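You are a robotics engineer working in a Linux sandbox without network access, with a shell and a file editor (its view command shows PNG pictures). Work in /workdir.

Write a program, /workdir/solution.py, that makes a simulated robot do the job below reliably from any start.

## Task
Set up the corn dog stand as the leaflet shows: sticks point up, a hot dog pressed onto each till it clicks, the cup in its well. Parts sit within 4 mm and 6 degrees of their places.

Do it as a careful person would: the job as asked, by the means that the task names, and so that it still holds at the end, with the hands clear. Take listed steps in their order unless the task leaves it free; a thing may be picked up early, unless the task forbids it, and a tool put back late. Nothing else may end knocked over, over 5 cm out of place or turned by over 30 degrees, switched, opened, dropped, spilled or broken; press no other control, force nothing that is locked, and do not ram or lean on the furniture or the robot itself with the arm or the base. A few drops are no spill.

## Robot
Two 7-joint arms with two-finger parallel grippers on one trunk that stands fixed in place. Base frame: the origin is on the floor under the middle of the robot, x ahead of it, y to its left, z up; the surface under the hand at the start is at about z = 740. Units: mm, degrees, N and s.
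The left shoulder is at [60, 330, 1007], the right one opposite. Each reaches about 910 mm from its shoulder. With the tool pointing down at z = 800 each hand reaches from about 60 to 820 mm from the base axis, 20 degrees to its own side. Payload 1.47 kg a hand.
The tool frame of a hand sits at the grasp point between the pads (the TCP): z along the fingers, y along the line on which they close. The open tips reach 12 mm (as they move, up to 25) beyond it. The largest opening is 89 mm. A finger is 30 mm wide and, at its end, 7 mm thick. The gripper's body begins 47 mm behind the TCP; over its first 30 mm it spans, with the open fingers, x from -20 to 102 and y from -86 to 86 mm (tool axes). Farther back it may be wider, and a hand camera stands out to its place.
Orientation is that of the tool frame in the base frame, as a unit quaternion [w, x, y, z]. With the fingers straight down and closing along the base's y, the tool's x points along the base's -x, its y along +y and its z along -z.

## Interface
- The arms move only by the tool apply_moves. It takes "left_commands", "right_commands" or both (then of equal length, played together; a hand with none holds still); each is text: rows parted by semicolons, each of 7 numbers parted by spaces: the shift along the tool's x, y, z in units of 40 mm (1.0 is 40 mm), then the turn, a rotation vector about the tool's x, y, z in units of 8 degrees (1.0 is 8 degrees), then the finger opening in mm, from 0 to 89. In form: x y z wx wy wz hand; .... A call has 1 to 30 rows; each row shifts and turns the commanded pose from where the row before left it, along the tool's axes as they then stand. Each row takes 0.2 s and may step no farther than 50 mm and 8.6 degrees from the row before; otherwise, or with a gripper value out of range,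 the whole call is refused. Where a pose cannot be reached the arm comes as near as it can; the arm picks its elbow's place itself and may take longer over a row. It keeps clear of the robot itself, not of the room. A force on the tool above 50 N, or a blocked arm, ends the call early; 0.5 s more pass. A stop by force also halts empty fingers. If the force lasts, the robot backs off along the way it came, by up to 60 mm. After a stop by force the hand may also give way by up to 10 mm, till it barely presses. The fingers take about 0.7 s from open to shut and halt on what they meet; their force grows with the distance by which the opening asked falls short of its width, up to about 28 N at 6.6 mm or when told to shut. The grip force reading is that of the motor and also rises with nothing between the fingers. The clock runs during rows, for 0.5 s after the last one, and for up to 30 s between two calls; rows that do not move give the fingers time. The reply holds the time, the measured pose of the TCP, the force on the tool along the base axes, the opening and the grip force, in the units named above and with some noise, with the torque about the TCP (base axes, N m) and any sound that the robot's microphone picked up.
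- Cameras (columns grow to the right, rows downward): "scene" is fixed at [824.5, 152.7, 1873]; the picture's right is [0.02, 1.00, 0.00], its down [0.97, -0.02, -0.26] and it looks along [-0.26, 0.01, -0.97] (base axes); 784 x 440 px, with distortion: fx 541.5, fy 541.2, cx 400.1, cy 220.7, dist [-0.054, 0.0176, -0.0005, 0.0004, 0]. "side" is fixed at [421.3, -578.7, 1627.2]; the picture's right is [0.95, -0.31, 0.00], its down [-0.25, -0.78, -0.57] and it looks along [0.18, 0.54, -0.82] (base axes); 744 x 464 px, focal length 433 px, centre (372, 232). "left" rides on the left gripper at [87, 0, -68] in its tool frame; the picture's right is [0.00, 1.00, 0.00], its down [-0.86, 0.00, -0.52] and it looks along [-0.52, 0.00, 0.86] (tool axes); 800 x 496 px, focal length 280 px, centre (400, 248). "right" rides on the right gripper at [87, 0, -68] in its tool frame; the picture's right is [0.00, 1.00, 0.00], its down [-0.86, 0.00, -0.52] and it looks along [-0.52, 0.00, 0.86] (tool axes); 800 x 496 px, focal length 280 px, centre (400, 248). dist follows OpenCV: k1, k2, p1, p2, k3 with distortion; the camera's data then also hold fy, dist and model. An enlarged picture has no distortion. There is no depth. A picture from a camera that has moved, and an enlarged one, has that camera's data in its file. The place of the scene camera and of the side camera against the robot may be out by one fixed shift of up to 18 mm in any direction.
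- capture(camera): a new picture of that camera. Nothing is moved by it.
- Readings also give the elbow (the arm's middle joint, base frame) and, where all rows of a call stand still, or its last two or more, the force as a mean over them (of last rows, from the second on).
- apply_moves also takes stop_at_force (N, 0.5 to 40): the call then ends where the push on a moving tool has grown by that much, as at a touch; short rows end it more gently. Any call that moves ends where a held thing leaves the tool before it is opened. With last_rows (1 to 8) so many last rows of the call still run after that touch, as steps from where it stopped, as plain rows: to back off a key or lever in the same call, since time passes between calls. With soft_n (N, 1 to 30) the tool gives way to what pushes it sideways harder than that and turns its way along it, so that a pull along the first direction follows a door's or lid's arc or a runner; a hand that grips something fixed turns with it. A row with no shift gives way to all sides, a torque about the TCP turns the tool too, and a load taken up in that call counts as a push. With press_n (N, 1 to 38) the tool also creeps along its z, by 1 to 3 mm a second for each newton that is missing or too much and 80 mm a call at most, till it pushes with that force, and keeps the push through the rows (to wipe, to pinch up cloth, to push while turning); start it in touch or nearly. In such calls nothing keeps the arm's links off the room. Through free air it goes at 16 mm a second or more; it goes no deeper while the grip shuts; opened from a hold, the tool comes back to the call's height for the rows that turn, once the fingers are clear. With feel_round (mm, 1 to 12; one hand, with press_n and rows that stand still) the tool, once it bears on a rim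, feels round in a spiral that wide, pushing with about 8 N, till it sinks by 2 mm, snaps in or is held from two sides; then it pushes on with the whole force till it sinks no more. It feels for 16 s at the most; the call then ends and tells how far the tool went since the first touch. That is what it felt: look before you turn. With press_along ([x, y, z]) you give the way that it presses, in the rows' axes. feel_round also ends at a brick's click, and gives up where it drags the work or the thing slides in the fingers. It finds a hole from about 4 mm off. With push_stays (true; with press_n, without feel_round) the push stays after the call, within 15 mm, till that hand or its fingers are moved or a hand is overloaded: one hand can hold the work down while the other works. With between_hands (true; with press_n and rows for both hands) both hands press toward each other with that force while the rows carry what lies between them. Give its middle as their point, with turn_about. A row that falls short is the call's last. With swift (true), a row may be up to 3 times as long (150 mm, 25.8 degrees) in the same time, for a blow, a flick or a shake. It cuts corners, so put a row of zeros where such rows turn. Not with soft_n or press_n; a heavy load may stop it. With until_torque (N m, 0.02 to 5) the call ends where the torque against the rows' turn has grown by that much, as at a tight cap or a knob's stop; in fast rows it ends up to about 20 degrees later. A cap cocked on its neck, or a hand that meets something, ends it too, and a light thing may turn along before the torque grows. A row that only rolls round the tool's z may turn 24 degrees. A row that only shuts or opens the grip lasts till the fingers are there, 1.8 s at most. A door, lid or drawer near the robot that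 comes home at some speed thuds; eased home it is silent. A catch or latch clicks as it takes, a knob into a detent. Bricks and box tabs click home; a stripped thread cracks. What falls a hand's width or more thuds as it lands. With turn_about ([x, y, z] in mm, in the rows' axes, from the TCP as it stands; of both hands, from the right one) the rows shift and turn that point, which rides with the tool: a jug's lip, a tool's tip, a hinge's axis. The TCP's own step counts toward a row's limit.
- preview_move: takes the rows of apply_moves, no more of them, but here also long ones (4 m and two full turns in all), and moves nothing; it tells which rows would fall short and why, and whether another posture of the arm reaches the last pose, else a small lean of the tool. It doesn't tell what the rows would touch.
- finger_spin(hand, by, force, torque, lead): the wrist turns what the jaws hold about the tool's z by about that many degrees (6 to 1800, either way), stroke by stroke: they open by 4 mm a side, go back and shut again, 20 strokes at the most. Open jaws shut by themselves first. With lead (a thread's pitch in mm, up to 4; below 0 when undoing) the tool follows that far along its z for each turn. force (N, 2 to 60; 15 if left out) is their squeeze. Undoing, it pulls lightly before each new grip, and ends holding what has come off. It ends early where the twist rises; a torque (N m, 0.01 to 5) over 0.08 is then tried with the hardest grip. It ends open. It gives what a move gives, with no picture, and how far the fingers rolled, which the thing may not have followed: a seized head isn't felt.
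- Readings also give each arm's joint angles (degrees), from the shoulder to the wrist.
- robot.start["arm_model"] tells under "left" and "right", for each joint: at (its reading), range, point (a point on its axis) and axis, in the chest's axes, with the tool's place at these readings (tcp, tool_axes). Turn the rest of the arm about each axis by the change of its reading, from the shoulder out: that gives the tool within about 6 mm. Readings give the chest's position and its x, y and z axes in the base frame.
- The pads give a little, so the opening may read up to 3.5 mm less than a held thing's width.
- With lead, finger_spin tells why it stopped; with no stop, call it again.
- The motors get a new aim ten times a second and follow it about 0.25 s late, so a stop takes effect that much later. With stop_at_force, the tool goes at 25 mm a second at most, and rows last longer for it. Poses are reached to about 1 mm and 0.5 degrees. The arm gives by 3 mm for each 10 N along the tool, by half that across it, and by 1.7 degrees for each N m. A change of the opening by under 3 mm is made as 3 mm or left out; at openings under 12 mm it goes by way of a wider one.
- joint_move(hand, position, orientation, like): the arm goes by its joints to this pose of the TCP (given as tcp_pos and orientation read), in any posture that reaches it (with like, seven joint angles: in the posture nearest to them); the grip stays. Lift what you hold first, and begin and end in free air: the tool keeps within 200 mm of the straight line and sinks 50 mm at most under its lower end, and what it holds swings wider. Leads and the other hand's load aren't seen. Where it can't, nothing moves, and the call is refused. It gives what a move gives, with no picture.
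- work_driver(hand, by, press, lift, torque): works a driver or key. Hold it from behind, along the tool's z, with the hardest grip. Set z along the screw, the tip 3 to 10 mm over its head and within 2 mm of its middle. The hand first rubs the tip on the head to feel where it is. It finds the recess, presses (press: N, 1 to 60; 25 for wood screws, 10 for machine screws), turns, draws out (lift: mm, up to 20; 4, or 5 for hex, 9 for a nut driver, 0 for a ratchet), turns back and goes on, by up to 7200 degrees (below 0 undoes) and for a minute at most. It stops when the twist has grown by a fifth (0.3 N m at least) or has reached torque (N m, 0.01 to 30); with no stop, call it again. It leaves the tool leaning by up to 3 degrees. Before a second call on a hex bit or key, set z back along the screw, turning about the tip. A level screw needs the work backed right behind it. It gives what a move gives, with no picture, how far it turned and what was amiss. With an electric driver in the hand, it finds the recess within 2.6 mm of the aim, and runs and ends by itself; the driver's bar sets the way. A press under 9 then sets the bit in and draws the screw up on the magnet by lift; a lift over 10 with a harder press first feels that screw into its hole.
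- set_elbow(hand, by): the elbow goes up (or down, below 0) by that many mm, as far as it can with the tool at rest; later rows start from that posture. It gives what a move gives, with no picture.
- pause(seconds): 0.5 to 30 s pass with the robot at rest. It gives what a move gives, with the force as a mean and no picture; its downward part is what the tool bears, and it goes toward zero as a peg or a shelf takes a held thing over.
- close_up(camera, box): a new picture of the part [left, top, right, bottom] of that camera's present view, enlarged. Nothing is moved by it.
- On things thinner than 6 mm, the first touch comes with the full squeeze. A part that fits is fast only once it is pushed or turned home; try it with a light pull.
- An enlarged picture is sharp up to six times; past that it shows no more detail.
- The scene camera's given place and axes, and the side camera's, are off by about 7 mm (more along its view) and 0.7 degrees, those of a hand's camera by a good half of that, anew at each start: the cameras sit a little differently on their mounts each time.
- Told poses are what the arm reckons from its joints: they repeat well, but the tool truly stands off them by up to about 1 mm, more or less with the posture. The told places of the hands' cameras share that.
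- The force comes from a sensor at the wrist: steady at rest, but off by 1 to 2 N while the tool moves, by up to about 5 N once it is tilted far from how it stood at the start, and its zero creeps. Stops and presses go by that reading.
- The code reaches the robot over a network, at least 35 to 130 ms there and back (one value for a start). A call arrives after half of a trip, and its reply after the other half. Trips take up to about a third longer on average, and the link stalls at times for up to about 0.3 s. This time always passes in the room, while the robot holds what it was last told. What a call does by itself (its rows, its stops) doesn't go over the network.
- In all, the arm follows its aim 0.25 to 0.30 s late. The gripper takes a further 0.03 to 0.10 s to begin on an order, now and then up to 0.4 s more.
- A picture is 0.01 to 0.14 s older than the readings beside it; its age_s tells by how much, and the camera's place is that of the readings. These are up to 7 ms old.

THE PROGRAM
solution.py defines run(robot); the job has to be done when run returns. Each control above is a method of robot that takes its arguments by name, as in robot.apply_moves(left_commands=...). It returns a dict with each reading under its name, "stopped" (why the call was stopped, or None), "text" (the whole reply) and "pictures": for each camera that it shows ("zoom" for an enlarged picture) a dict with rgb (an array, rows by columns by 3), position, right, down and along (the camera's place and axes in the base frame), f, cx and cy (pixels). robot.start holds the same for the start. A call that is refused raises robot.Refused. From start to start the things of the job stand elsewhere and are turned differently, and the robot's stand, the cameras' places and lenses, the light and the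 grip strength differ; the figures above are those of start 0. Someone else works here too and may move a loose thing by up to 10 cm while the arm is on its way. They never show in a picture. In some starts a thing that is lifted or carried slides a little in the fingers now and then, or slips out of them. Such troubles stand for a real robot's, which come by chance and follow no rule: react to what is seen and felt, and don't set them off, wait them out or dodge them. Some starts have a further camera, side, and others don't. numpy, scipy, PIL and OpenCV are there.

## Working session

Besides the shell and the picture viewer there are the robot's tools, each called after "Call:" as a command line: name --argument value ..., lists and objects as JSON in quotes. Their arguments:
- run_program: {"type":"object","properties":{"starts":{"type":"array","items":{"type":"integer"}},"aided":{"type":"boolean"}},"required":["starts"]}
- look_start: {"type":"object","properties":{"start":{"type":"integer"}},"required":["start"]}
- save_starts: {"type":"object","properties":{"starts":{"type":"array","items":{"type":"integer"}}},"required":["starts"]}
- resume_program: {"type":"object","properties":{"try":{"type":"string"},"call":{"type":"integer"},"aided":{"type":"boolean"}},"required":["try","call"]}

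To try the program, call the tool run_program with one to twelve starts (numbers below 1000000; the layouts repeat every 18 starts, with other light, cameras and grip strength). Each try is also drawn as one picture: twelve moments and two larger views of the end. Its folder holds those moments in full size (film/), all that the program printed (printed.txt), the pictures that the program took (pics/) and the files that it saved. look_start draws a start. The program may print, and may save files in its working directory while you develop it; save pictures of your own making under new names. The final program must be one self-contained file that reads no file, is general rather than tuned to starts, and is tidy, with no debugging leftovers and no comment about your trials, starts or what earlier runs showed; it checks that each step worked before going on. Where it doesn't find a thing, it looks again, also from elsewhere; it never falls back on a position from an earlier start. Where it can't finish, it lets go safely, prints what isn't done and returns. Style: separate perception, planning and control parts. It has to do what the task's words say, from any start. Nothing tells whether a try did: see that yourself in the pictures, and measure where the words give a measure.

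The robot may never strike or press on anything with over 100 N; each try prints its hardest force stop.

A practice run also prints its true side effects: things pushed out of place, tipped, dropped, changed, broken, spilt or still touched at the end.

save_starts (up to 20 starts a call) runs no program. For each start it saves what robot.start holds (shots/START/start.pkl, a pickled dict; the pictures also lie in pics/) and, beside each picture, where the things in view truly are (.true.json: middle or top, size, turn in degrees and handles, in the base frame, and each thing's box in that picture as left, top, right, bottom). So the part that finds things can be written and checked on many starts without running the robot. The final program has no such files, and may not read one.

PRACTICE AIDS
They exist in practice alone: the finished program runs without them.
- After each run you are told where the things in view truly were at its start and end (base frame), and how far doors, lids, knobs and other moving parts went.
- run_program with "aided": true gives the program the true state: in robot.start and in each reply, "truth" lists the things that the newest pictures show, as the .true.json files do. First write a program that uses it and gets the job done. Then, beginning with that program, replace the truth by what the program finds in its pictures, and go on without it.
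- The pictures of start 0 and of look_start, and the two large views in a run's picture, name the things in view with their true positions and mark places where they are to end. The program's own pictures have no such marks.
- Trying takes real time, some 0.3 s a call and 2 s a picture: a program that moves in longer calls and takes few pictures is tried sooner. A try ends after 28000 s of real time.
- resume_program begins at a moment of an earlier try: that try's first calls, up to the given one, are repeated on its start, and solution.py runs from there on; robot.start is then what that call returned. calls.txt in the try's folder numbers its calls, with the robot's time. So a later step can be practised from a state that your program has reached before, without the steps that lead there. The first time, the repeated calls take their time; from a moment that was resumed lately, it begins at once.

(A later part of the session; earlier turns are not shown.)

```bash
cd /workdir && cat src/e_control.py src/f_job.py
```

```text
# ======================================================================================
# Control: the arms and the cameras
# ======================================================================================

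class Setback(Exception):
    """A step didn't work; the job looks at the table again and tries anew."""


class Arms:
    """Moves the hands and keeps their latest readings."""

    ROW_TURN = np.radians(5.0)

    def __init__(self, robot):
        self.robot, self.readings = robot, dict(robot.start)
        chest = Pose(np.array(robot.start["chest position"], float), np.array(robot.start["chest axes"], float).T)
        self.models = {hand: ArmModel(robot.start["arm_model"][hand], chest) for hand in HANDS}
        self.opening = {hand: 89.0 for hand in HANDS}
        self.aim = {hand: self.pose(hand) for hand in HANDS}     # under load a hand stands off its aim
        self.clicks = 0

    def note(self, reply):
        self.readings.update(reply)
        self.clicks += any(sound in str(reply.get("heard")) for sound in ("snap", "click"))
        return reply

    def pose(self, hand):
        w, x, y, z = self.readings[f"{hand}_orientation"]
        return Pose(np.array(self.readings[f"{hand}_tcp_pos"], float), Rotation.from_quat([x, y, z, w]).as_matrix())

    def posture(self, hand):
        return np.radians(self.readings[f"{hand}_joint angles"])

    def width(self, hand):
        return self.readings[f"{hand}_width"]

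    def lift_force(self, hand):
        """The upward force on the tool at rest."""
        reply = self._rows(hand, np.zeros((3, 6)))
        return reply.get(f"{hand}_mean force", reply[f"{hand}_force"])[2]

    def _rows(self, hand, steps, **options):
        rows = np.column_stack([steps[:, :3] / 40.0, np.degrees(steps[:, 3:]) / 8.0,
                                np.full(len(steps), self.opening[hand])])
        commands = ";".join(" ".join(f"{value:.5f}" for value in row) for row in rows)
        return self.note(self.robot.apply_moves(**{f"{hand}_commands": commands}, **options))

    def fingers(self, hand, opening):
        if opening != self.opening[hand]:
            self.opening[hand] = opening
            self._rows(hand, np.zeros((2, 6)))

    def move(self, hand, goal, step=12.0, stop_at=None, loaded=False):
        """Go straight to the goal, or till the push has grown by stop_at; True if the hand got there."""
        start = self.aim[hand] if loaded else self.pose(hand)
        shift, twist = goal.p - start.p, Rotation.from_matrix(start.R.T @ goal.R).as_rotvec()
        count = int(np.clip(np.ceil(max(np.linalg.norm(shift) / step, np.linalg.norm(twist) / self.ROW_TURN)), 1, 30))
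        steps = np.array([[*(shift @ start.R @ turn(twist * row / count)), *twist] for row in range(count)]) / count
        reply = self._rows(hand, steps, **({"stop_at_force": stop_at} if stop_at else {}))
        self.aim[hand] = goal
        if reply["stopped"]:
            share = (self.pose(hand).p - start.p) @ shift / max(shift @ shift, 1e-6)
            self.aim[hand] = Pose(start.p + share * shift, start.R @ turn(twist * np.clip(share, 0.0, 1.0)))
        return not reply["stopped"]

    def swing(self, hand, posture, pose=None, splits=3):
        """Go by the joints to the posture; a move that is refused is made in two halves."""
        pose = pose or self.models[hand].pose(posture)
        x, y, z, w = Rotation.from_matrix(pose.R).as_quat().tolist()
        try:
            reply = self.note(self.robot.joint_move(hand=hand, position=pose.p.tolist(), orientation=[w, x, y, z],
                                                    like=np.degrees(posture).tolist()))
        except self.robot.Refused as refusal:
            if not splits:
                raise Setback(f"the {hand} arm can't go that way ({refusal})") from refusal
            self.swing(hand, (self.posture(hand) + posture) / 2, None, splits - 1)
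            self.swing(hand, posture, pose, splits - 1)
            return
        self.aim[hand] = self.pose(hand)
        if reply["stopped"]:
            raise Setback(f"the {hand} arm was stopped on its way ({reply['stopped']})")


class Cameras:
    """Takes pictures, with the robot's own parts left out of them."""

    def __init__(self, robot, arms):
        self.robot, self.arms = robot, arms
        pictures = robot.start["pictures"]
        self.fixed = {name: told_pose(pictures[name]) for name in ("scene", "side") if name in pictures}
        self.mounts = {hand: arms.pose(hand).inverse() @ told_pose(pictures[hand]) for hand in HANDS}
        self.calibrated = set()

    def look(self, camera):
        picture = self.arms.note(self.robot.capture(camera=camera))["pictures"][camera]
        pose = self.fixed.get(camera) or self.arms.pose(camera) @ self.mounts[camera]
        solids = []
        for hand in HANDS:
            centres, radii = hand_balls(self.arms.width(hand))
            margin = 0.5 if camera == hand and hand in self.calibrated else 5.0
            solids += list(ball_solids(self.arms.pose(hand).to_base(centres), radii + margin))
            if camera != hand:
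                links, radii = self.arms.models[hand].link_balls(self.arms.posture(hand))
                solids += list(ball_solids(links[0], radii))
        return View(picture, pose).without(*solids)


# ======================================================================================
# The job
# ======================================================================================

PARKED = np.radians([-42.4, -14.7, -3.1, 115.0, -0.8, 79.5, 134.9])    # either arm, out at its own side
HAND_FOR = {STICK: "left", HOT_DOG: "right", CUP: "right"}
TRIES = 6
TAPS = [(0.0, 0.0), (1.6, 0.0), (-1.6, 0.0), (0.0, 1.4), (0.0, -1.4), (3.4, 0.0), (-3.4, 0.0)]   # ahead, aside


class Unfinished(Exception):
    """The job can't be brought to its end."""


def other_hand(hand):
    return HANDS[hand == "left"]


def oblique(direction, tilt):
    """The way down, tilted by so many degrees toward this level direction."""
    return np.sin(np.radians(tilt)) * unit(level(direction)) - np.cos(np.radians(tilt)) * UP


def looking(ways, weight=6.0, upright=None):
    """A cost for a camera that looks none of these ways, or shows the upright direction across its picture."""
    def cost_of(camera):
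        askew = 0.0 if upright is None else 1.5 * (camera.R[:, 0] @ upright) ** 2
        return weight * min(angle_between(camera.R[:, 2], way) for way in ways) ** 2 + askew

    return cost_of


def same_rod(rod, other):
    offset = rod.middle - other.middle
    return (np.linalg.norm(np.cross(offset, other.axis)) < 14.0 and np.linalg.norm(offset) < 60.0
            and abs(rod.axis @ other.axis) > 0.97)


def aligned(seen, known):
    """The seen pose of an oblong thing, turned end for end if that is nearer to its known pose."""
    return slid(seen, [0.0, 0.0, 0.0, np.pi]) if known and seen.R[:, 0] @ known.R[:, 0] < 0 else seen


def is_elsewhere(seen, known):
    """Does a rough look show a thing away from where it was known to be?"""
    return not known or np.linalg.norm(seen.p - known.p) > 16.0 or turn_between(aligned(seen, known).R, known.R) > 0.1


class Workplace:
    """The robot at its table: gets about, and finds out where things are."""

    def __init__(self, robot):
        self.arms = Arms(robot)
        self.cameras = Cameras(robot, self.arms)
        self.scene = Scene(doubt=150.0)
        self.planner = Planner(self.scene, self.arms.models, self.arms.posture)
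        self.loads = {}            # hand -> the part in it, in its tool frame
        self.examined = set()      # the kinds of loose parts, and the "block", once measured from close by

    # ---- getting about ------------------------------------------------------------

    def travel(self, hand, posture, pose=None):
        def path_to(goal):
            return self.planner.path(hand, goal, self.arms.width(hand), self.loads.get(hand))

        path = path_to(posture)
        if path is None:
            for step in path_to(PARKED) or []:
                self.arms.swing(hand, step)
            path = path_to(posture)
        if path is None:
            raise Setback(f"the {hand} arm finds no clear way")
        for step in path[:-1]:
            self.arms.swing(hand, step)
        self.arms.swing(hand, path[-1], pose)

    def park(self, *hands):
        for hand in hands:
            parked = self.arms.models[hand].pose(PARKED)
            if hand not in self.loads and np.linalg.norm(self.arms.pose(hand).p - parked.p) > 15.0:
                self.travel(hand, PARKED)

    def look_at(self, hand, target, distance, cost_of):
        """A view of the target by the camera of this empty hand."""
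        self.park(other_hand(hand))
        stroke = self.planner.viewpoint(hand, self.cameras.mounts[hand], target, distance, cost_of)
        if stroke is None:
            raise Setback(f"the {hand} hand has nowhere to look from")
        self.travel(hand, stroke.posture, stroke.poses[0])
        self.arms.fingers(hand, 89.0)
        return self.cameras.look(hand)

    def nearest_hand(self, place, usual):
        far_over = place[1] * (1.0 if usual == "left" else -1.0) < -120.0
        return other_hand(usual) if far_over and other_hand(usual) in self.cameras.calibrated else usual

    def among_parts(self, view, but=()):
        """The view, with the known parts hiding what lies behind them."""
        return view.among([part for part in self.scene.parts() if part not in but]
                          + [load.moved(self.arms.pose(hand)) for hand, load in self.loads.items()])

    # ---- the whole table ----------------------------------------------------------

    def overviews(self):
        """Views of the table: by the fixed cameras, then by each hand from several places."""
        for camera in self.cameras.fixed:
            self.park(*HANDS)
            yield self.cameras.look(camera)
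        for hand, side in zip(HANDS, (1.0, -1.0)):
            for x, y in ((600.0, 100.0), (520.0, 380.0), (780.0, 300.0)):
                yield self.look_at(hand, np.array([x, side * y, self.scene.table_z]), 420.0, looking([-UP], 3.0))

    def survey(self):
        """Find the leaflet, the block, the trays and the cup, and note what has been moved."""
        scene, missing = self.scene, {"leaflet", "block", STICK_REST, RIBBED_BOARD}
        for view in self.overviews():
            if "leaflet" in missing and (leaflet := find_leaflet(view, scene.table_z)):
                scene.leaflet = leaflet
                missing.remove("leaflet")
            if scene.leaflet:
                view = view.without(leaflet_solid(scene.leaflet, 5.0))
            if "block" in missing and (block := find_block(view, scene.table_z)):
                missing.remove("block")
                if is_elsewhere(block, scene.block):
                    scene.move_block(aligned(block, scene.block))
                    self.examined.discard("block")
            for kind, tray in TRAY_OF.items():
                if tray in missing and (pose := find_tray(view, tray, scene.table_z)):
                    missing.remove(tray)
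                    if is_elsewhere(pose, scene.trays.get(tray)):
                        scene.move_tray(tray, aligned(pose, scene.trays.get(tray)))
                        self.examined.discard(kind)
            if not missing:
                return self.spot_cup(view)
        raise Unfinished("not all of the leaflet, the block and the two trays can be found")

    def likely_cups(self, view):
        scene = self.scene
        return [cup for score, cup in find_cups(view, scene.table_z, 5)
                if score > 0.4 and not scene.on_block(cup.foot) and not scene.tray_under(cup.foot)]

    def spot_cup(self, view):
        cups, known = self.likely_cups(view), self.scene.cup
        if cups and not self.scene.cup_is_in() and not (known and any(known.distance_to(cup) < 16.0 for cup in cups)):
            self.scene.cup = cups[0]
            self.examined.discard(CUP)

    def get_bearings(self):
        """Survey the table, calibrate the cameras on the block, and measure the parts from close by."""
        self.survey()
        self.scene.doubt = min(self.scene.doubt, 35.0)
        for hand, kinds in (("right", (HOT_DOG, CUP)), ("left", (STICK,))):
            if hand not in self.cameras.calibrated:
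                self.calibrate(hand)
            self.examine(*kinds)
        self.park(*HANDS)
        for name in self.cameras.fixed:
            view = self.cameras.look(name)
            if block := find_block(view, self.scene.table_z):
                self.cameras.fixed[name] = calibrate_fixed_camera(view, block, self.scene)
        self.survey()
        self.scene.doubt = 0.0

    def calibrate(self, hand):
        """Find how the camera truly sits on the hand, and the block with it."""
        scene, views = self.scene, []

        def sameness(camera):
            alike = sum(np.exp(-(turn_between(camera.R, view.pose.R) / 1.1) ** 2) for view in views)
            return 4.0 * alike + 4.0 * (1.0 + camera.R[2, 2])

        for _ in range(4):
            views.append(self.look_at(hand, scene.block.p, 260.0, sameness))
        rough = find_block(views[0], scene.table_z) or scene.block
        correction, block, support = max((calibrate_mount(views, slid(rough, [0.0, 0.0, 0.0, yaw]), 10.0)
                                          for yaw in (0.0, np.pi)), key=lambda result: result[2])
        if abs(block.p[2] - rough.p[2]) < 4.0:      # the table's height as known is better than as measured
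            correction, block, support = calibrate_mount(views, aligned(rough, block), 0.02)
        if support < 0.75:
            raise Setback("the block isn't seen alike from all sides")
        scene.table_z = block.p[2] - BLOCK_SIZE[2]
        scene.move_block(block)
        self.examined.add("block")
        self.cameras.mounts[hand] = self.cameras.mounts[hand] @ correction
        self.cameras.calibrated.add(hand)

    # ---- things from close by -----------------------------------------------------

    def examine(self, *things):
        """Measure the block, or the loose parts of a kind, from close by, unless that is done already."""
        for thing in things:
            if thing not in self.examined:
                if thing == "block":
                    self.examine_block()
                elif thing is CUP:
                    self.examine_cup()
                else:
                    self.examine_rods(thing)
                self.examined.add(thing)

    def examine_block(self):
        scene = self.scene
        view = self.look_at(self.nearest_hand(scene.block.p, "right"), scene.block.p, 330.0,
                            looking([-UP], 3.0, scene.block.R[:, 1]))
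        scene.move_block(aligned(find_block(view, scene.table_z) or scene.block, scene.block))
        self.locate_block(view)

    def locate_block(self, view):
        """Put the block where this view shows it, close to where it is thought to be."""
        scene = self.scene
        block, support = measure_block(self.among_parts(view), scene.block, set(HOLES) - set(scene.sticks))
        if support < 0.55:
            self.examined.discard("block")
            raise Setback("the block isn't where it was")
        scene.move_block(block)

    def examine_cup(self):
        def guesses():
            if self.scene.cup:
                yield self.scene.cup
            for view in self.overviews():
                yield from self.likely_cups(view.without(leaflet_solid(self.scene.leaflet, -15.0)))

        for guess in guesses():
            view = self.look_at(self.nearest_hand(guess.foot, "right"), guess.head, 200.0, looking([-UP], 3.0))
            for near in [cup for cup in self.likely_cups(view) if cup.distance_to(guess) < 130.0] + [guess]:
                if cup := measure_cup([view], near, 10.0):
                    self.scene.cup = cup
                    return
        raise Unfinished("the cup can't be found standing on the table")

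    def examine_rods(self, kind):
        scene = self.scene
        wanted = len(HOLES) - len(scene.sticks if kind is STICK else scene.hot_dogs)
        found, strays = self.rods_on_tray(kind)
        further = (guess for view in self.overviews() for guess in self.likely_rods(view, kind, 0.25))
        guesses = itertools.chain(strays, further)
        while len(found) < wanted and (guess := next(guesses, None)):
            if not any(same_rod(guess, known) for known in found):
                rod = self.stray_rod(guess)
                if rod and not any(same_rod(rod, known) for known in found):
                    found.append(rod)
        scene.loose = [part for part in scene.loose if part.kind is not kind] + found

    def likely_rods(self, view, kind, least):
        """What looks like a lying rod in this view, each put at the height at which it would rest."""
        scene, rods = self.scene, []
        standing = [*scene.sticks.values(), *scene.hot_dogs.values()]
        view = view.without(leaflet_solid(scene.leaflet, 10.0), *(part_solid(part, 4.0) for part in standing))
        for score, rod in find_rods(view, kind, scene.table_z, scene.table_z + 18.0):
            on_white = kind is STICK and scene.tray_under(rod.middle) is RIBBED_BOARD
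            if score > least and not on_white:
                ray = rod.middle - view.pose.p
                rise = scene.resting_height(kind, rod.middle) - rod.middle[2]
                rods.append(Part(kind, rod.foot + ray * rise / ray[2], rod.axis))
        return rods

    def rods_on_tray(self, kind):
        """Measure the tray: the rods that lie in its notches, and what looks like others near by."""
        scene, tray = self.scene, TRAY_OF[kind]
        known = scene.trays[tray]
        hand = self.nearest_hand(known.p, HAND_FOR[kind])
        top = self.look_at(hand, known.p, 240.0, looking([-UP], upright=known.R[:, 1]))
        rough = find_tray(top.without(leaflet_solid(scene.leaflet, 10.0)), tray, scene.table_z)
        if rough is None:
            raise Setback(f"the tray with the {kind.name}s isn't where it was")
        scene.move_tray(tray, measure_tray(top, tray, aligned(rough, known)))
        views, rods, strays = [top], [], []
        for guess in sorted(self.likely_rods(top, kind, 0.3), key=lambda rod: np.linalg.norm(rod.middle - rough.p)):
            rod = scene.in_notch(guess) and (measure_lying(top, guess, 20.0)
                                             or measure_lying(top, guess.reversed(), 20.0))
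            if not rod:
                strays.append(guess)
            elif not any(same_rod(rod, other) for other in rods):
                rods.append(self.with_foot_first(hand, rod, views))
        return rods, strays

    def stray_rod(self, guess):
        """The rod that lies near this guess, out of the notches; None if there is none."""
        scene, kind = self.scene, guess.kind
        hand = self.nearest_hand(guess.middle, HAND_FOR[kind])
        top = self.look_at(hand, guess.middle, 240.0, looking([-UP], upright=np.cross(UP, guess.axis)))
        near = [rod for rod in self.likely_rods(top, kind, 0.2) if np.linalg.norm(rod.middle - guess.middle) < 45.0]
        if not near:
            return None
        guess = min(near, key=lambda rod: np.linalg.norm(rod.middle - guess.middle) - 50 * abs(rod.axis @ guess.axis))
        sides = [oblique(turn(UP * yaw) @ guess.axis, 45) for yaw in np.radians([45, 135, 225, 315])]
        views = [top, self.look_at(hand, guess.middle, 220.0, looking(sides, 12.0))]
        rod = measure_stray(views, guess)
        if rod and np.abs([rod.foot[2], rod.head[2]] - np.array(scene.table_z + kind.radius)).max() < 5.0:
            rod = Part(kind, level(rod.foot) + (scene.table_z + kind.radius) * UP, unit(level(rod.axis)))
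        return rod and self.with_foot_first(hand, rod, views)

    def with_foot_first(self, hand, rod, views):
        """The rod with its blunt or bored end as the foot; adds views to the list till that end is plain."""
        evidence = sum(foot_evidence(view, rod) for view in views)
        for way in (1, -1):
            if abs(evidence) < 1.0:
                ways = [oblique(way * rod.axis, 58)] if rod.kind is HOT_DOG else [oblique(way * rod.axis, 15)]
                views.append(self.look_at(hand, rod.middle, 240.0 if rod.kind is HOT_DOG else 170.0, looking(ways, 20.0)))
                evidence += foot_evidence(views[-1], rod)
        rod = rod if evidence > 0 else rod.reversed()
        return measure_lying(views[0], rod, 12.0) or rod
```

```bash
cd /workdir && cat src/g_job2.py; cat dev/log.py; cat dev/rep.py; cat dev/brief.sh
```

```text
class Job(Workplace):
    """Sets the parts in, one by one, and checks each step."""

    def do(self):
        self.persist(self.get_bearings)
        for _ in range(3):
            for kind, placed in ((STICK, self.scene.sticks), (HOT_DOG, self.scene.hot_dogs)):
                shoulder = self.arms.models[HAND_FOR[kind]].points[0]
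                for number in sorted(HOLES, key=lambda number: -np.linalg.norm(self.scene.hole(number) - shoulder)):
                    if number not in placed:
                        self.persist(self.set_in, kind, number)
            if not self.scene.cup_is_in():
                self.persist(self.set_in, CUP, None)
            if self.persist(self.inspect_stand):
                return
        raise Unfinished("the stand doesn't pass its last check")

    def persist(self, step, *arguments):
        """Do the step; after a setback, empty the hands, look at the table again and do it anew."""
        for attempt in range(TRIES):
            try:
                if attempt:
                    self.empty_hands()
                    self.survey()
                return step(*arguments)
            except Setback as setback:
                print(f"Setback: {setback}.")
        raise Unfinished("a step failed again and again")

    def empty_hands(self):
        for hand in list(self.loads):
            if self.has_load(hand):
                self.put_aside(hand)
            else:
                self.examined.discard(self.loads.pop(hand).kind)

    def has_load(self, hand):
        width = 2 * self.loads[hand].kind.radius
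        return abs(self.arms.width(hand) - width) < 1.2 + 0.12 * width

    def held(self, hand):
        """The part in this hand, in the base frame."""
        if not self.has_load(hand):
            raise Setback(f"the {self.loads[hand].kind.name} isn't in the fingers")
        return self.loads[hand].moved(self.arms.pose(hand))

    def hold(self, hand, part):
        self.loads[hand] = part.moved(self.arms.pose(hand).inverse())

    def set_in(self, kind, number):
        """Bring a part of this kind to its place."""
        hand = self.fetch(kind, number)
        for attempt in range(3):
            stroke, view = self.bring_above(hand, number)
            found, steady = check_in_hand(view, self.held(hand), self.arms.pose(hand))
            if steady and not attempt:
                self.hold(hand, found)
            elif self.measure_load(hand, view) > 3.0:
                stroke, view = self.bring_above(hand, number)
            if (self.press_on if kind is HOT_DOG else self.lower_in)(hand, number, stroke, view):
                return
        raise Setback(f"the {kind.name} doesn't go in")

    # ---- taking ---------------------------------------------------------------------

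    def fetch(self, kind, number):
        """Take a part of this kind, by way of another place if need be; gives the hand that holds it."""
        for _ in range(3):
            self.examine("block", kind)
            hand, part, stroke, direct = self.choose(kind, self.scene.goal(kind, number))
            self.take(hand, part, stroke)
            if direct:
                return hand
            self.put_aside(hand)
        raise Setback(f"the {kind.name} can't be taken so that it can be set in")

    def choose(self, kind, goal):
        """A hand, a part, the stroke that takes it, and whether that hand can also set it in."""
        scene, hands = self.scene, (HAND_FOR[kind], other_hand(HAND_FOR[kind]))
        parts = [scene.cup] if kind is CUP else [part for part in scene.loose if part.kind is kind]
        parts.sort(key=lambda part: (kind is not CUP and scene.in_notch(part), part.middle[0]))
        if not parts:
            self.examined.discard(kind)
            raise Setback(f"no loose {kind.name} is to be seen")
        for target in (goal, None):
            for part in parts:
                plans = []
                for hand in hands:
                    if not plans or min(plans)[0] > 3.0:
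                        self.park(other_hand(hand))
                        if plan := self.planner.transfer(hand, part, target):
                            plans.append((plan[0] + 1.5 * hands.index(hand), hand, plan[1]))
                if plans:
                    _, hand, stroke = min(plans)
                    return hand, part, stroke, target is goal
        raise Unfinished(f"neither hand can take a {kind.name}")

    def take(self, hand, part, stroke):
        arms, kind = self.arms, part.kind
        self.park(other_hand(hand))
        arms.fingers(hand, 89.0 if kind is CUP else kind.opening)
        self.travel(hand, stroke.posture, stroke.poses[0])
        view = self.cameras.look(hand)
        self.examined.discard(kind)      # till the part is safely in the fingers
        found = measure_cup([view], part, 5.0) if kind is CUP else measure_lying(view, part, 5.0)
        if not found or found.distance_to(part) > 6.0:
            raise Setback(f"the {kind.name} isn't where it was")
        hover, grasp, lifted = (part.motion_to(found) @ pose for pose in stroke.poses)
        arms.move(hand, hover)
        if not arms.move(hand, grasp, stop_at=4.0) and np.linalg.norm(arms.pose(hand).p - grasp.p) > 3.0:
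            arms.move(hand, hover)
            raise Setback(f"the fingers met something on their way to the {kind.name}")
        arms.fingers(hand, 0.0)
        self.hold(hand, found)
        if not self.has_load(hand):
            self.let_go(hand, hover)
            raise Setback(f"the fingers missed the {kind.name}")
        self.examined.add(kind)
        if kind is CUP:
            self.scene.cup = None
        else:
            self.scene.loose.remove(part)
        self.hold(hand, check_in_hand(self.cameras.look(hand), found, arms.pose(hand))[0])
        arms.move(hand, lifted)
        self.held(hand)

    def let_go(self, hand, away):
        kind = self.loads.pop(hand).kind
        self.arms.fingers(hand, kind.opening)
        self.arms.move(hand, away, loaded=True)

    def put_aside(self, hand):
        """Put the held part down where it can be taken anew."""
        load = self.loads[hand]
        stroke = self.planner.set_down(hand, load, None)
        if stroke is None:
            raise Unfinished(f"there is no place to put the {load.kind.name} down")
        self.travel(hand, stroke.posture, stroke.poses[0])
        if self.arms.move(hand, stroke.poses[1].shifted(8.0 * UP), stop_at=4.0):
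            self.arms.move(hand, stroke.poses[1].shifted(-3.0 * (load.kind is CUP) * UP), 2.0, stop_at=3.0)
        part = self.held(hand)
        self.let_go(hand, stroke.poses[2])
        if part.kind is CUP:
            self.scene.cup = Part(CUP, level(part.foot) + self.scene.table_z * UP, UP)
        else:
            self.scene.loose.append(part)
        self.examined.discard(part.kind)

    # ---- carrying -------------------------------------------------------------------

    def bring_above(self, hand, number):
        """Carry the held part to above its place: the stroke that sets it in, and the view from there."""
        load = self.loads[hand]
        stroke = self.planner.set_down(hand, load, self.scene.goal(load.kind, number))
        if stroke is None:
            raise Setback(f"the {load.kind.name} can't be set in as it is held")
        self.travel(hand, stroke.posture, stroke.poses[0])
        return stroke, self.cameras.look(hand)

    def measure_load(self, hand, own_view):
        """Let the other hand look from the side at how the part sits in this one; gives how far it has moved."""
        tool, part, helper = self.arms.pose(hand), self.held(hand), other_hand(hand)
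        side_view = self.look_at(helper, part.at(50.0), 230.0,
                                 looking([oblique(way * tool.R[:, 1], 70) for way in (1, -1)]))
        self.park(helper)
        found = measure_in_hand(own_view, side_view.among(self.scene.parts()), part, tool)
        if found is None:
            raise Setback(f"the {part.kind.name} can't be made out in the fingers")
        self.hold(hand, found)
        return found.distance_to(part)

    # ---- setting in -----------------------------------------------------------------

    def lower_in(self, hand, number, stroke, view):
        """Lower the stick into its hole, or the cup into its well, feeling for the opening; True if it is in."""
        arms, load = self.arms, self.loads[hand]
        self.locate_block(view)
        kind, goal = load.kind, self.scene.goal(load.kind, number)
        direction, depth = facing(stroke.poses[1]), ENGAGEMENT[kind]
        seated = pose_for(load, goal, direction)
        for ahead, aside in TAPS:
            trial = seated.shifted(ahead * direction + aside * np.cross(UP, direction))
            if not arms.move(hand, trial.shifted((depth + 4.0) * UP), 6.0, stop_at=4.0):
                break
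            if (arms.move(hand, trial.shifted((depth - 8.0) * UP), 2.5, stop_at=5.0)
                    and arms.move(hand, trial.shifted(6.0 * UP), 5.0, stop_at=6.0)
                    and arms.move(hand, trial.shifted(-6.0 * UP), 2.5, stop_at=5.0)):
                break
            if self.held(hand).foot[2] < goal.foot[2] + 5.0:
                self.let_go(hand, arms.aim[hand].shifted(stroke.poses[2].p - stroke.poses[1].p))
                return self.confirm(hand, kind, number)
            arms.move(hand, trial.shifted((depth + 4.0) * UP), loaded=True)
        arms.move(hand, seated.shifted((depth + 20.0) * UP), loaded=True)
        return False

    def confirm(self, hand, kind, number):
        """See that the part that was let go stands in its place."""
        scene = self.scene
        view, goal = self.cameras.look(hand), scene.goal(kind, number)
        clear = self.among_parts(view, but=[scene.sticks.get(number)])
        found = measure_cup([clear], goal, 5.0) if kind is CUP else measure_standing([clear], goal, scene.block)
        if kind is CUP:
            scene.cup = found or goal
        else:
            (scene.sticks if kind is STICK else scene.hot_dogs)[number] = found or goal
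        return found or goal

    def press_on(self, hand, number, stroke, view):
        """Slip the hot dog over its stick's point and press it down till it clicks; True if it has."""
        arms, scene, load = self.arms, self.scene, self.loads[hand]
        stick = measure_standing([self.among_parts(view, but=[scene.sticks[number]])],
                                 scene.goal(STICK, number), scene.block)
        if stick is None:
            self.examined.discard("block")
            raise Setback("the stick isn't seen where it stood")
        direction, clicks = facing(stroke.poses[1]), arms.clicks
        seated = pose_for(load, scene.goal(HOT_DOG, number), direction)
        on_point = pose_for(load, Part(HOT_DOG, stick.head, UP), direction)
        clear = arms.move(hand, on_point.shifted(8.0 * UP), stop_at=3.0)
        free_force = arms.lift_force(hand)
        slipped_over = (clear and arms.move(hand, on_point.shifted(-16.0 * UP), 4.0, stop_at=3.0)
                        and arms.move(hand, seated.shifted(12.0 * UP), 6.0, stop_at=5.0)
                        and not arms.move(hand, seated.shifted(-6.0 * UP), 4.0, stop_at=4.0))
        if not slipped_over and arms.clicks == clicks:
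            arms.move(hand, on_point.shifted(20.0 * UP), loaded=True)
            return False
        for force in (20.0, 26.0, 32.0):
            if arms.clicks == clicks:
                self.held(hand)
                arms.move(hand, arms.aim[hand].shifted(-24.0 * UP), 2.0, stop_at=force, loaded=True)
        if arms.clicks == clicks:
            raise Unfinished("a hot dog doesn't click")
        return self.leave_upright(hand, number, direction, stroke.poses[2].p - stroke.poses[1].p, free_force)

    def leave_upright(self, hand, number, direction, way_out, free_force):
        """Take the load off the mounted hot dog, centre it over its hole and open the fingers gently."""
        arms, scene = self.arms, self.scene
        height = arms.pose(hand).p[2]
        self.locate_block(self.cameras.look(hand))
        upright = pose_for(self.loads[hand], scene.goal(HOT_DOG, number), direction)
        for rise in np.arange(1.0, 8.0):
            arms.move(hand, upright.shifted((height + rise - upright.p[2]) * UP), loaded=True)
            if arms.lift_force(hand) < free_force + 0.6:
                break
        for opening in (18.0, 21.0, 24.0):
            arms.fingers(hand, opening)
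        self.let_go(hand, arms.aim[hand].shifted(way_out))
        return self.confirm(hand, HOT_DOG, number)

    def straighten(self, number):
        """Take hold of a hot dog that leans, and leave it upright."""
        arms, scene = self.arms, self.scene
        part, goal = scene.hot_dogs[number], scene.goal(HOT_DOG, number)
        for hand in ("right", "left"):
            self.park(other_hand(hand))
            if stroke := self.planner.regrip(hand, part, goal):
                break
        else:
            raise Unfinished("a hot dog that leans is out of reach")
        away, seated = stroke.poses
        arms.fingers(hand, HOT_DOG.opening)
        self.travel(hand, stroke.posture, away)
        self.locate_block(self.cameras.look(hand))
        del scene.hot_dogs[number]
        part = self.confirm(hand, HOT_DOG, number)
        free_force = arms.lift_force(hand)
        if not arms.move(hand, goal.motion_to(part) @ seated, 8.0, stop_at=3.0):
            arms.move(hand, away)
            raise Setback("the fingers met something on their way to the hot dog")
        arms.fingers(hand, 0.0)
        self.hold(hand, scene.hot_dogs.pop(number))
        self.leave_upright(hand, number, facing(seated), away.p - seated.p, free_force)

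    # ---- the last check -------------------------------------------------------------

    def inspect_stand(self):
        """Look at the stand from two sides and set right what leans; True if all was in its place."""
        self.examine("block")
        scene = self.scene
        along, across = scene.block.R[:, 0], scene.block.R[:, 1]
        views = [self.look_at("right", scene.block.p + 90.0 * UP, 300.0,
                              looking([oblique(way * (across + skew * along), 55) for way in (1, -1)]))
                 for skew in (0.7, -0.7)]
        for view in views:
            self.locate_block(view)
        for number, known in list(scene.hot_dogs.items()):
            clear = [self.among_parts(view, but=[known, scene.sticks[number]]) for view in views]
            found = measure_standing(clear, scene.goal(HOT_DOG, number), scene.block)
            if found is None:
                raise Setback("a hot dog isn't seen where it stood")
            scene.hot_dogs[number] = found
        if not measure_cup([self.among_parts(view, but=[scene.cup]) for view in views], scene.goal(CUP), 5.0):
            raise Setback("the cup isn't seen in its well")
        leaning = [number for number, found in scene.hot_dogs.items()
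                   if np.linalg.norm(level(found.middle - scene.hole(number))) > 2.8]
        for number in leaning:
            self.straighten(number)
        return not leaning

    def withdraw(self):
        self.empty_hands()
        self.park(*HANDS)

    def undone(self):
        scene = self.scene
        return (f"{len(HOLES) - len(scene.sticks)} sticks and {len(HOLES) - len(scene.hot_dogs)} hot dogs are "
                f"not set in; the cup is {'in' if scene.block and scene.cup_is_in() else 'not in'} its well")


def run(robot):
    job = Job(robot)
    try:
        job.do()
        print("The stand is set up.")
    except (Unfinished, robot.Refused) as reason:
        print(f"Not finished: {reason}. {job.undone()}.")
    try:
        job.withdraw()
    except (Setback, Unfinished, robot.Refused) as reason:
        print(f"The hands couldn't be drawn clear: {reason}.")


# ---- development logging ----
import pickle as _pk, time as _tm, sys as _sys, traceback as _tb
np.set_printoptions(precision=1,suppress=True,linewidth=200)
class _Rob:
    def __init__(s,r): s.r=r; s.start=r.start; s.Refused=r.Refused; s.n=0; s.truth=r.start.get('truth'); s.calls=0
    def who(s):
        f=_sys._getframe(2); names=[]
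        while f and len(names)<2:
            n=f.f_code.co_name
            if n not in ('_rows','move','look','swing','travel','look_at','note','<genexpr>','w','persist'): names.append(n)
            f=f.f_back
        return names
    def show(s,rep,h,tag):
        s.calls+=1
        print('  %3d %6.1f %-22s'%(s.calls,rep['time'],tag),h[0],np.array(rep[h+'_tcp_pos']),'F',rep.get(h+'_mean force',rep[h+'_force']),'w',rep[h+'_width'],rep[h+'_grasp_force'],('STOP '+rep['stopped'][15:17] if 'by as much as was asked' in rep['stopped'] else rep['stopped'][:150]) if rep['stopped'] else '',rep.get('heard',''))
        return rep
    def apply_moves(s,**k): return s.show(s.r.apply_moves(**k),'left' if 'left_commands' in k else 'right','<'.join(s.who()))
    def joint_move(s,**k):
        try: return s.show(s.r.joint_move(**k),k['hand'],'J '+'<'.join(s.who()))
        except s.r.Refused as e: print('  REFUSED',e); raise
    def capture(s,camera):
        rep=s.r.capture(camera=camera); s.calls+=1; s.n+=1; name='%03d_%s'%(s.n,s.who()[0]); pic=dict(rep['pictures'][camera]); rgb=pic.pop('rgb'); j=s.job
        s.truth=rep.get('truth'); print('  %3d %6.1f PIC'%(s.calls,rep.get('time',0)),name,camera)
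        def plain(x):
            if isinstance(x,Pose): return ('Pose',x.p,x.R)
            if isinstance(x,Part): return ('Part',x.kind.name,x.foot,x.axis,x.girth)
            if isinstance(x,dict): return {(k.length if isinstance(k,Tray) else k):plain(v) for k,v in x.items()}
            if isinstance(x,list): return [plain(v) for v in x]
            return x
        _pk.dump(dict(pic=pic,camera=camera,last={k:v for k,v in {**j.arms.readings,**rep}.items() if k!='pictures'},truth=s.truth,scene=plain(vars(j.scene)),loads=plain(j.loads),mounts=plain(j.cameras.mounts),fixed=plain(j.cameras.fixed),calibrated=set(j.cameras.calibrated)),open(name+'.pkl','wb')); cv2.imwrite(name+'.png',rgb[...,::-1])
        return rep
_rob=None
def _true(p):
    if not _rob or not _rob.truth: return ''
    c=[t for t in _rob.truth if p.kind.name in t['name']]
    if not c: return 'no truth'
    t=min(c,key=lambda t:np.linalg.norm(t['centre']-p.middle)); return 'err %s tilt %s'%(p.middle-t['centre'],t['tilt'])
def _fmt(x):
    if isinstance(x,Part): return '%s mid %s ax %s g%.2f %s'%(x.kind.name,x.middle,np.round(x.axis*57.3),x.girth,_true(x))
    if isinstance(x,Pose): return '%s %.1f'%(x.p,np.degrees(bearing(x.R[:,0])))
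    if isinstance(x,Fit): return 'fit'
    if isinstance(x,tuple): return ' | '.join(map(_fmt,x))
    if isinstance(x,float): return '%.2f'%x
    return str(x)
_last={}
_fit=PartFitter.fit
def _pf(self,*a,**k):
    r=_fit(self,*a,**k); f=r[1]; S=f.seen; M=f.matched
    _last['fit']=' '.join('%d/%d'%(M[:,w].sum(),S[:,w].sum()) for w in (SIDES,FOOT,HEAD))+' v%s'%(f.values*[1,1,1,57,57,100]); return r
PartFitter.fit=_pf
def _wrap(name):
    f=globals()[name]
    def w(*a,**k):
        _last['fit']=''; t=_tm.time(); r=f(*a,**k); print('        .',name,_fmt(r),_last['fit'],'(%.1fs)'%(_tm.time()-t) if _tm.time()-t>1.5 else ''); return r
    globals()[name]=w
for _n in 'find_block find_tray find_leaflet calibrate_mount calibrate_fixed_camera measure_block measure_tray check_in_hand measure_in_hand measure_lying measure_standing measure_cup measure_stray foot_evidence'.split(): _wrap(_n)
_init=Job.__init__
def _ji(self,robot): robot.job=self; _init(self,robot)
Job.__init__=_ji
_choose=Job.choose
def _ch(self,kind,goal):
    t=_tm.time(); r=_choose(self,kind,goal); print('== CHOOSE',kind.name,r[0],r[1].middle,'direct',r[3],'cost %.1f'%r[2].cost,'lean %.0f'%np.degrees(np.arcsin(-r[2].load.axis[2])),'foot',r[2].load.foot,'(%.1fs)'%(_tm.time()-t)); return r
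Job.choose=_ch
_run=run
def run(robot):
    global _rob
    _rob=_Rob(robot)
    try: _run(_rob)
    except Exception: print('CRASH'); print(_tb.format_exc())
import pickle,glob,json,sys,time,os
os.chdir('/workdir')
for f in sorted(glob.glob('src/*.py'))+['dev/truth.py','dev/all.py']: exec(compile(open(f).read(),f,'exec'))
np.set_printoptions(precision=1,suppress=True,linewidth=190)
KINDS={k.name:k for k in (STICK,HOT_DOG,CUP)}
def unplain(x):
    if isinstance(x,tuple) and x and isinstance(x[0],str) and x[0]=='Pose': return Pose(x[1],x[2])
    if isinstance(x,tuple) and x and isinstance(x[0],str) and x[0]=='Part': return Part(KINDS[x[1]],*x[2:])
    if isinstance(x,dict): return {({260.0:STICK_REST,270.0:RIBBED_BOARD}.get(k,k) if isinstance(k,float) else k):unplain(v) for k,v in x.items()}
    if isinstance(x,list): return [unplain(v) for v in x]
    return x
_models={}
class Shot:
    """a saved picture with the program's state at that time"""
    def __init__(s,run,n,mounts=None):
        s.f=n if isinstance(n,str) else glob.glob(f'runs/{run}*/%03d_*.pkl'%n)[0]; s.f=s.f[:-4]
        d=s.d=pickle.load(open(s.f+'.pkl','rb')); d['pic']['rgb']=cv2.imread(s.f+'.png')[...,::-1].copy()
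        s.camera=d['camera']; s.truth=d['truth']; sc=unplain(d['scene']); s.scene=Scene(**{k:v for k,v in sc.items() if k in Scene.__dataclass_fields__}); s.loads=unplain(d['loads'])
        class R:
            start=d['last']
            def capture(_,camera): return {'pictures':{camera:d['pic']}}
        a=s.arms=Arms.__new__(Arms); a.robot=R(); a.readings=dict(d["last"]); a.clicks=0
        key=repr(d['last']['chest position'])
        if key not in _models:
            chest=Pose(np.array(d['last']["chest position"], float), np.array(d['last']["chest axes"], float).T)
            _models[key]={h:ArmModel(d['last']['arm_model'][h],chest) for h in HANDS}
        a.models=_models[key]
        c=s.cameras=Cameras.__new__(Cameras); c.robot=R(); c.arms=a; c.fixed=unplain(d['fixed']); c.mounts=mounts or unplain(d['mounts']); c.calibrated=set(HANDS) if mounts else d['calibrated']
        s.view=c.look(s.camera); s.tool=a.pose(s.camera) if s.camera in HANDS else None
        s.lay=int(s.f.split('start')[1].split('/')[0])%18
    def true(s,name): return [t for t in s.truth or [] if name in t['name']]
    def held(s,h=None):
        h=h or next(iter(s.loads)); return s.loads[h].moved(s.arms.pose(h))
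def files(run,tag=''): return sorted(glob.glob(f'runs/{run}*/[0-9][0-9][0-9]_{tag}*.pkl'))
def tscene(lay): return scene_from_truth(ALL[lay],LEAF[lay])
def draw(view,outs,name=None,scale=2,fit=None,crop=None):
    im=view.rgb*(0.55+0.45*view.open[...,None]); im=cv2.resize(im.astype(np.uint8),None,fx=scale,fy=scale,interpolation=cv2.INTER_CUBIC)
    for o in outs:
        p,n,s=in_picture(view,o)
        for i,(a,b) in enumerate(zip(p,s)):
            if abs(a).max()<5000: cv2.circle(im,tuple(int(round(((x+.5)*scale-.5)*16)) for x in a),16,(0,255,0) if b and (fit is None or fit[i]) else (255,0,255) if b else (0,0,255),-1,cv2.LINE_AA,4)
    if crop is not None: im=im[max(crop[1],0)*scale:crop[3]*scale,max(crop[0],0)*scale:crop[2]*scale]
    if name: cv2.imwrite(name,im[...,::-1])
    return im
def around(view,pts,m=25):
    p=view.project(pts); return [int(p[:,0].min()-m),int(p[:,1].min()-m),int(p[:,0].max()+m),int(p[:,1].max()+m)]
def sheet(ims,name='/tmp/m.png',W=1800):
    rows=[];row=[];w=0
    for im in ims:
        if w+im.shape[1]>W and row: rows.append(row);row=[];w=0
        row.append(im[:,:W]); w+=im.shape[1]+4
    rows.append(row); H=sum(max(i.shape[0] for i in r)+4 for r in rows); out=np.zeros((H,W,3),np.uint8); y=0
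    for r in rows:
        x=0
        for im in r: out[y:y+im.shape[0],x:x+im.shape[1]]=im; x+=im.shape[1]+4
        y+=max(i.shape[0] for i in r)+4
    cv2.imwrite(name,out[...,::-1])
def recal(run,verbose=False):
    """mounts of an old run, calibrated anew"""
    out={}
    for h in HANDS:
        S=[s for s in (Shot(run,f) for f in files(run,'calibrate')) if s.camera==h][:4]
        m0=S[0].cameras.mounts[h]; m,sup=calibrate_on_fingers([s.view for s in S],m0,np.mean([s.arms.width(h) for s in S]))
        vs=[s.view.posed(s.tool@m) for s in S]; B=tscene(S[0].lay).block
        for hs in (10,0.02):
            m2,b,sup2=calibrate_on_block(vs,m,B,hs)
            if verbose: d=m0.inverse()@m2; print(run,h,'%.2f %.2f'%(sup,sup2),d.p,np.round(Rotation.from_matrix(d.R).as_rotvec()*57.3,2).tolist(),b.p-B.p)
        out[h]=m2
    return out
def mounts_of(run): return {h:Pose(*v) for h,v in pickle.load(open('/tmp/mounts.pkl','rb'))[run].items()}
#!/bin/sh
# the notable lines of a run
grep -n "Setback\|CRASH\|REFUSED\|None\|False\|measure_in_hand\|measure_stray\|Not fin\|set up\|thud\|put_aside<\|Error" runs/$1*/printed.txt | cut -c1-190 | sed 's/runs\///; s/\/printed.txt//; s/  */ /g'
```

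```bash
cd /workdir && cat /tmp/c.py; ls runs | tail -30; ls runs/013_start1 | head -20; nproc; free -g
```

```text
exec(open('/workdir/dev/rep.py').read())
TB={'013_start1':flat_pose(724.4,30.3,776,np.radians(-72.95)),'013_start2':flat_pose(530.7,-84.9,776,np.radians(1.17))}
def ms(views,part,block,sp):
    top = block.p[2]
    fitter = PartFitter(views, part, top - HOLE_DEPTH / 2 - part.foot[2], level(views[0].pose.R[:, 2]), top + 1)
    leans = np.linspace(-0.045, 0.045, 7)
    starts = fitter.likeliest(guesses_round([np.zeros(6)], swing=leans, tilt=leans), 3)
    return fitter.fit(sp, (4, 3, 2, 2), starts)
for run in TB:
    M=mounts_of(run); E=[]; I=[]; pend=[]
    for f in files(run):
        if not any(t in f for t in ('confirm','inspect')): continue
        s=Shot(run,f,M); sc=s.scene
        H=[t for t in s.true('hot dog') if t['centre'][2]>850]
        if not H or s.camera!='right': continue
        v=s.view.among(sc.parts()); B=Pose(level(sc.block.p)+776*UP,sc.block.R)
        B,sup=measure_block(v,B,[]); sc.move_block(B)
        def err(views,n,sp):
            g=sc.goal(HOT_DOG,n); th=TB[run].to_base([HOLE_OFFSETS[n],0,119]); t=min(H,key=lambda t:np.linalg.norm(t['centre']-th))
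            if np.linalg.norm(t['centre']-th)>10: return None
            cl=[w.among([p for k,p in sc.hot_dogs.items() if k!=n]+[p for k,p in sc.sticks.items() if k!=n]+[sc.cup]) for w in views]
            p,fit=ms(cl,g,B,sp); e=(p.middle-g.middle)-(t['centre']-th); d=unit(level(views[0].pose.R[:,2]))
            return [e@d,e@np.cross(UP,d),p.middle[2]-g.middle[2],p.girth,fit.support(SIDES),fit.support(ENDS),sup]
        if 'confirm' in f:
            n=min(HOLES,key=lambda n:np.linalg.norm(np.cross(sc.hole(n)-s.tool.p,facing(s.tool))[2:]))
            r=[err([s.view],n,sp) for sp in ([.5,.5,1,.025,.025,.03],[.3,.3,.3,.025,.025,.03],[.3,.3,.3,.025,.025,.003])]
            if r[0]: E.append(r)
        else:
            pend.append((s.view,B))
            if len(pend)==2:
                vs=[w.posed(B@b.inverse()@w.pose) for w,b in pend]; pend=[]
                I+=[[err(vs,n,sp) for sp in ([.5,.5,1,.025,.025,.03],[.3,.3,.3,.025,.025,.03])] for n in HOLES]
    np.set_printoptions(precision=2)
    for A in (np.array(E),np.array(I)):
        print(run,len(A)); print(A.mean(0)); print(A.std(0)); print('worst',np.abs(A).max(0)[:,:2].ravel(),A.min(0)[0,4:])
002_start0
003_start0
004_start0
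005_start0
006_start0
007_start0
008_start1
008_start2
008_start3
008_start4
008_start5
008_start6
009_start2
010_start2
011_start1
012_start1
013_start1
013_start2
014_start2
001_overviews.pkl
001_overviews.png
002_calibrate.pkl
002_calibrate.png
003_calibrate.pkl
003_calibrate.png
004_calibrate.pkl
004_calibrate.png
005_calibrate.pkl
005_calibrate.png
006_rods_on_tray.pkl
006_rods_on_tray.png
007_with_foot_first.pkl
007_with_foot_first.png
008_with_foot_first.pkl
008_with_foot_first.png
009_with_foot_first.pkl
009_with_foot_first.png
010_examine_cup.pkl
010_examine_cup.png
2
               total        used        free      shared  buff/cache   available
Mem:               3           0           3           0           0           3
Swap:              0           0           0
```

```bash
cd /workdir && sed -i 's/+\[sc.cup\]) for w in views\]/+([sc.cup] if sc.cup else [])) for w in views]/' /tmp/c.py && OMP_NUM_THREADS=1 timeout 550 python /tmp/c.py
```

```text
013_start1 43
[[ 0.21  0.06  0.68  0.98  0.95  0.88  0.96]
 [-0.23  0.09  0.09  0.98  0.92  0.62  0.96]
 [ 1.84  0.    0.06  1.    0.9   0.6   0.96]]
[[1.67 0.67 0.33 0.02 0.06 0.11 0.05]
 [2.1  0.65 0.1  0.02 0.07 0.12 0.05]
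 [2.2  0.66 0.12 0.   0.09 0.15 0.05]]
worst [7.76 2.   6.22 1.94 7.66 1.88] [0.64 0.55 0.73]
013_start1 18
[[ 0.16 -0.2   1.47  0.96  0.97  0.97  0.92]
 [ 0.19 -0.13  0.07  0.96  0.95  0.77  0.92]]
[[0.46 0.42 0.3  0.02 0.01 0.04 0.05]
 [0.55 0.59 0.08 0.02 0.01 0.15 0.05]]
worst [1.24 1.01 1.37 1.82] [0.94 0.86 0.86]
013_start2 41
[[-0.06  0.68  0.63  1.    0.88  0.74  0.97]
 [-0.33  0.66  0.01  0.99  0.86  0.56  0.97]
 [ 0.46  0.69  0.01  1.    0.86  0.58  0.97]]
[[1.2  1.17 0.33 0.02 0.11 0.15 0.05]
 [1.56 1.18 0.1  0.02 0.1  0.17 0.05]
 [2.06 1.16 0.12 0.   0.11 0.15 0.05]]
worst [2.82 4.92 4.83 4.89 5.34 4.44] [0.51 0.27 0.79]
013_start2 18
[[-0.07  0.5   0.97  0.97  0.97  1.    1.  ]
 [ 0.25  0.74  0.13  0.97  0.97  0.99  1.  ]]
[[0.43 0.47 0.37 0.01 0.03 0.01 0.  ]
 [0.36 0.28 0.11 0.01 0.01 0.02 0.  ]]
worst [1.01 1.21 1.04 1.3 ] [0.9  0.97 0.99]
```

```bash
cd /workdir && for r in runs/008_start* runs/013_start* runs/012_start1; do echo $r $(ls -l --time-style=full-iso $r | awk 'NR>1{print $6" "$7}' | sort | sed -n '1p;$p' | cut -c12-19 | tr '\n' ' ') $(tail -1 $r/calls.txt | cut -c1-60); done; df -h /workdir | tail -1; du -sh runs; ls runs/013_start1 | grep -v "^[0-9]"; cat dev/plantest.py dev/truth.py
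```

```text
runs/008_start1 00:00:00 10:07:39 252 398.2 s capture
runs/008_start2 00:00:00 10:07:16 263 418.9 s capture
runs/008_start3 00:00:00 10:07:31 279 399.1 s capture
runs/008_start4 00:00:00 10:06:20 228 388.1 s capture
runs/008_start5 00:00:00 10:07:28 261 407.7 s capture
runs/008_start6 00:00:00 10:06:24 254 383.3 s capture
runs/013_start1 00:00:00 12:04:35 914 1286.1 s joint_move
runs/013_start2 00:00:00 12:00:45 869 1228.7 s joint_move
runs/012_start1 00:00:00 11:04:36 208 322.1 s joint_move
/dev/vda        252G  2.9G   79G   4% /
1.4G	runs
calls.txt
film
film.png
pics
printed.txt
solution.py
exec(open('/workdir/dev/lib.py').read())
np.set_printoptions(precision=0)
PARK=np.radians([-42.4,-14.7,-3.1,115,-0.8,79.5,134.9]); M=models()
def rotangle(a,b): return np.arccos(np.clip((np.trace(a.T@b)-1)/2,-1,1))
for lay in map(int,sys.argv[1:]):
    sc=tscene(lay); Q={h:PARK for h in HANDS}; pl=Planner(sc,M,Q.get); sc.doubt=35; t0=time.time(); o=[]
    for h in HANDS:
        cams=[]
        for i in range(4):
            st=pl.viewpoint(h,MOUNT,sc.block.p,260,lambda c: 4*sum(np.exp(-(rotangle(c.R,k.R)/1.1)**2) for k in cams)+4*(1+c.R[2,2]))
            if not st: o.append('NONE'); continue
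            c=st.poses[0]@MOUNT; cams.append(c); p=pl.path(h,st.posture,89); Q[h]=st.posture
            o.append('%.0f/%.0f/%.0f(%s)'%(np.degrees(np.arccos(-c.R[2,2])),np.degrees(bearing(c.R[:,0])),np.linalg.norm(c.p-sc.block.p),p and len(p)))
        Q[h]=PARK; o.append('|')
    sc.doubt=0; sc.loose=[]; sc.sticks={k:sc.goal(STICK,k) for k in range(6)}; sc.hot_dogs={k:sc.goal(HOT_DOG,k) for k in range(6)}; t1=time.time()
    for h in HANDS:
        b=pl.transfer(h,sc.cup,sc.goal(CUP)); o.append('%.1f@%.0f'%(b[0],np.degrees(np.arcsin(-b[1].load.axis[2]))) if b else 'NOCUP')
    print(lay,*o,'%.0f %.0f'%(t1-t0,time.time()-t1))
def scene_from_truth(things, leaf=None):
    sc=Scene()
    groups={'pointed stick':[], 'hot dog':[]}
    for t in things:
        c=np.array(t['centre'],float)
        if t['name']=='skewer block': sc.block=flat_pose(c[0],c[1],776,np.radians(t['yaw']))
        elif t['name']=='dipping cup': sc.cup=Part(CUP,c-UP*65,UP)
        elif t['name'] in groups and not any(np.allclose(c,o) for o in groups[t['name']]): groups[t['name']].append(c)
    for n,kind in (('pointed stick',STICK),('hot dog',HOT_DOG)):
        P=np.array(sorted(groups[n],key=lambda c:c[0])); d=unit(P[-1]-P[0]); m=P.mean(0)
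        sc.trays[TRAY_OF[kind]]=flat_pose(m[0],m[1],740,bearing(d)); u=np.cross(d,UP)
        for c in P:
            c[2]=740+TRAY_OF[kind].part_height
            sc.loose.append(Part(kind,c-u*kind.length/2,u))
    if leaf is not None:
        a,b=np.array(leaf,float); m=(a+b)/2; d=b-a; n=np.array([d[1],-d[0]]); n*=np.sign(n[0]); sc.leaflet=flat_pose(m[0],m[1],740,bearing(n))
    return sc
LEAF={0:[(851,121),(855,-314)],1:[(884,196),(910,-232)],2:[(769,-201),(730,217)],3:[(757,129),(781,-294)],4:[(882,202),(881,-211)],5:[(750,235),(783,-173)],6:[(875,231),(888,-190)],7:[(870,213),(859,-216)],8:[(694,399),(778,-17)],9:[(863,39),(884,-382)],10:[(729,-135),(763,286)],11:[(742,230),(795,-175)],12:[(762,-197),(744,231)],13:[(781,-114),(751,308)],14:[(894,121),(894,-307)],15:[(926,-170),(908,253)],16:[(801,-141),(755,284)],17:[(794,138),(798,-289)]}
def shot_truth(s):
    import json,glob
    th=[]
    for f in glob.glob(f'/workdir/shots/{s}/pics/*.true.json'): th+=json.load(open(f))['things']
    return th
```

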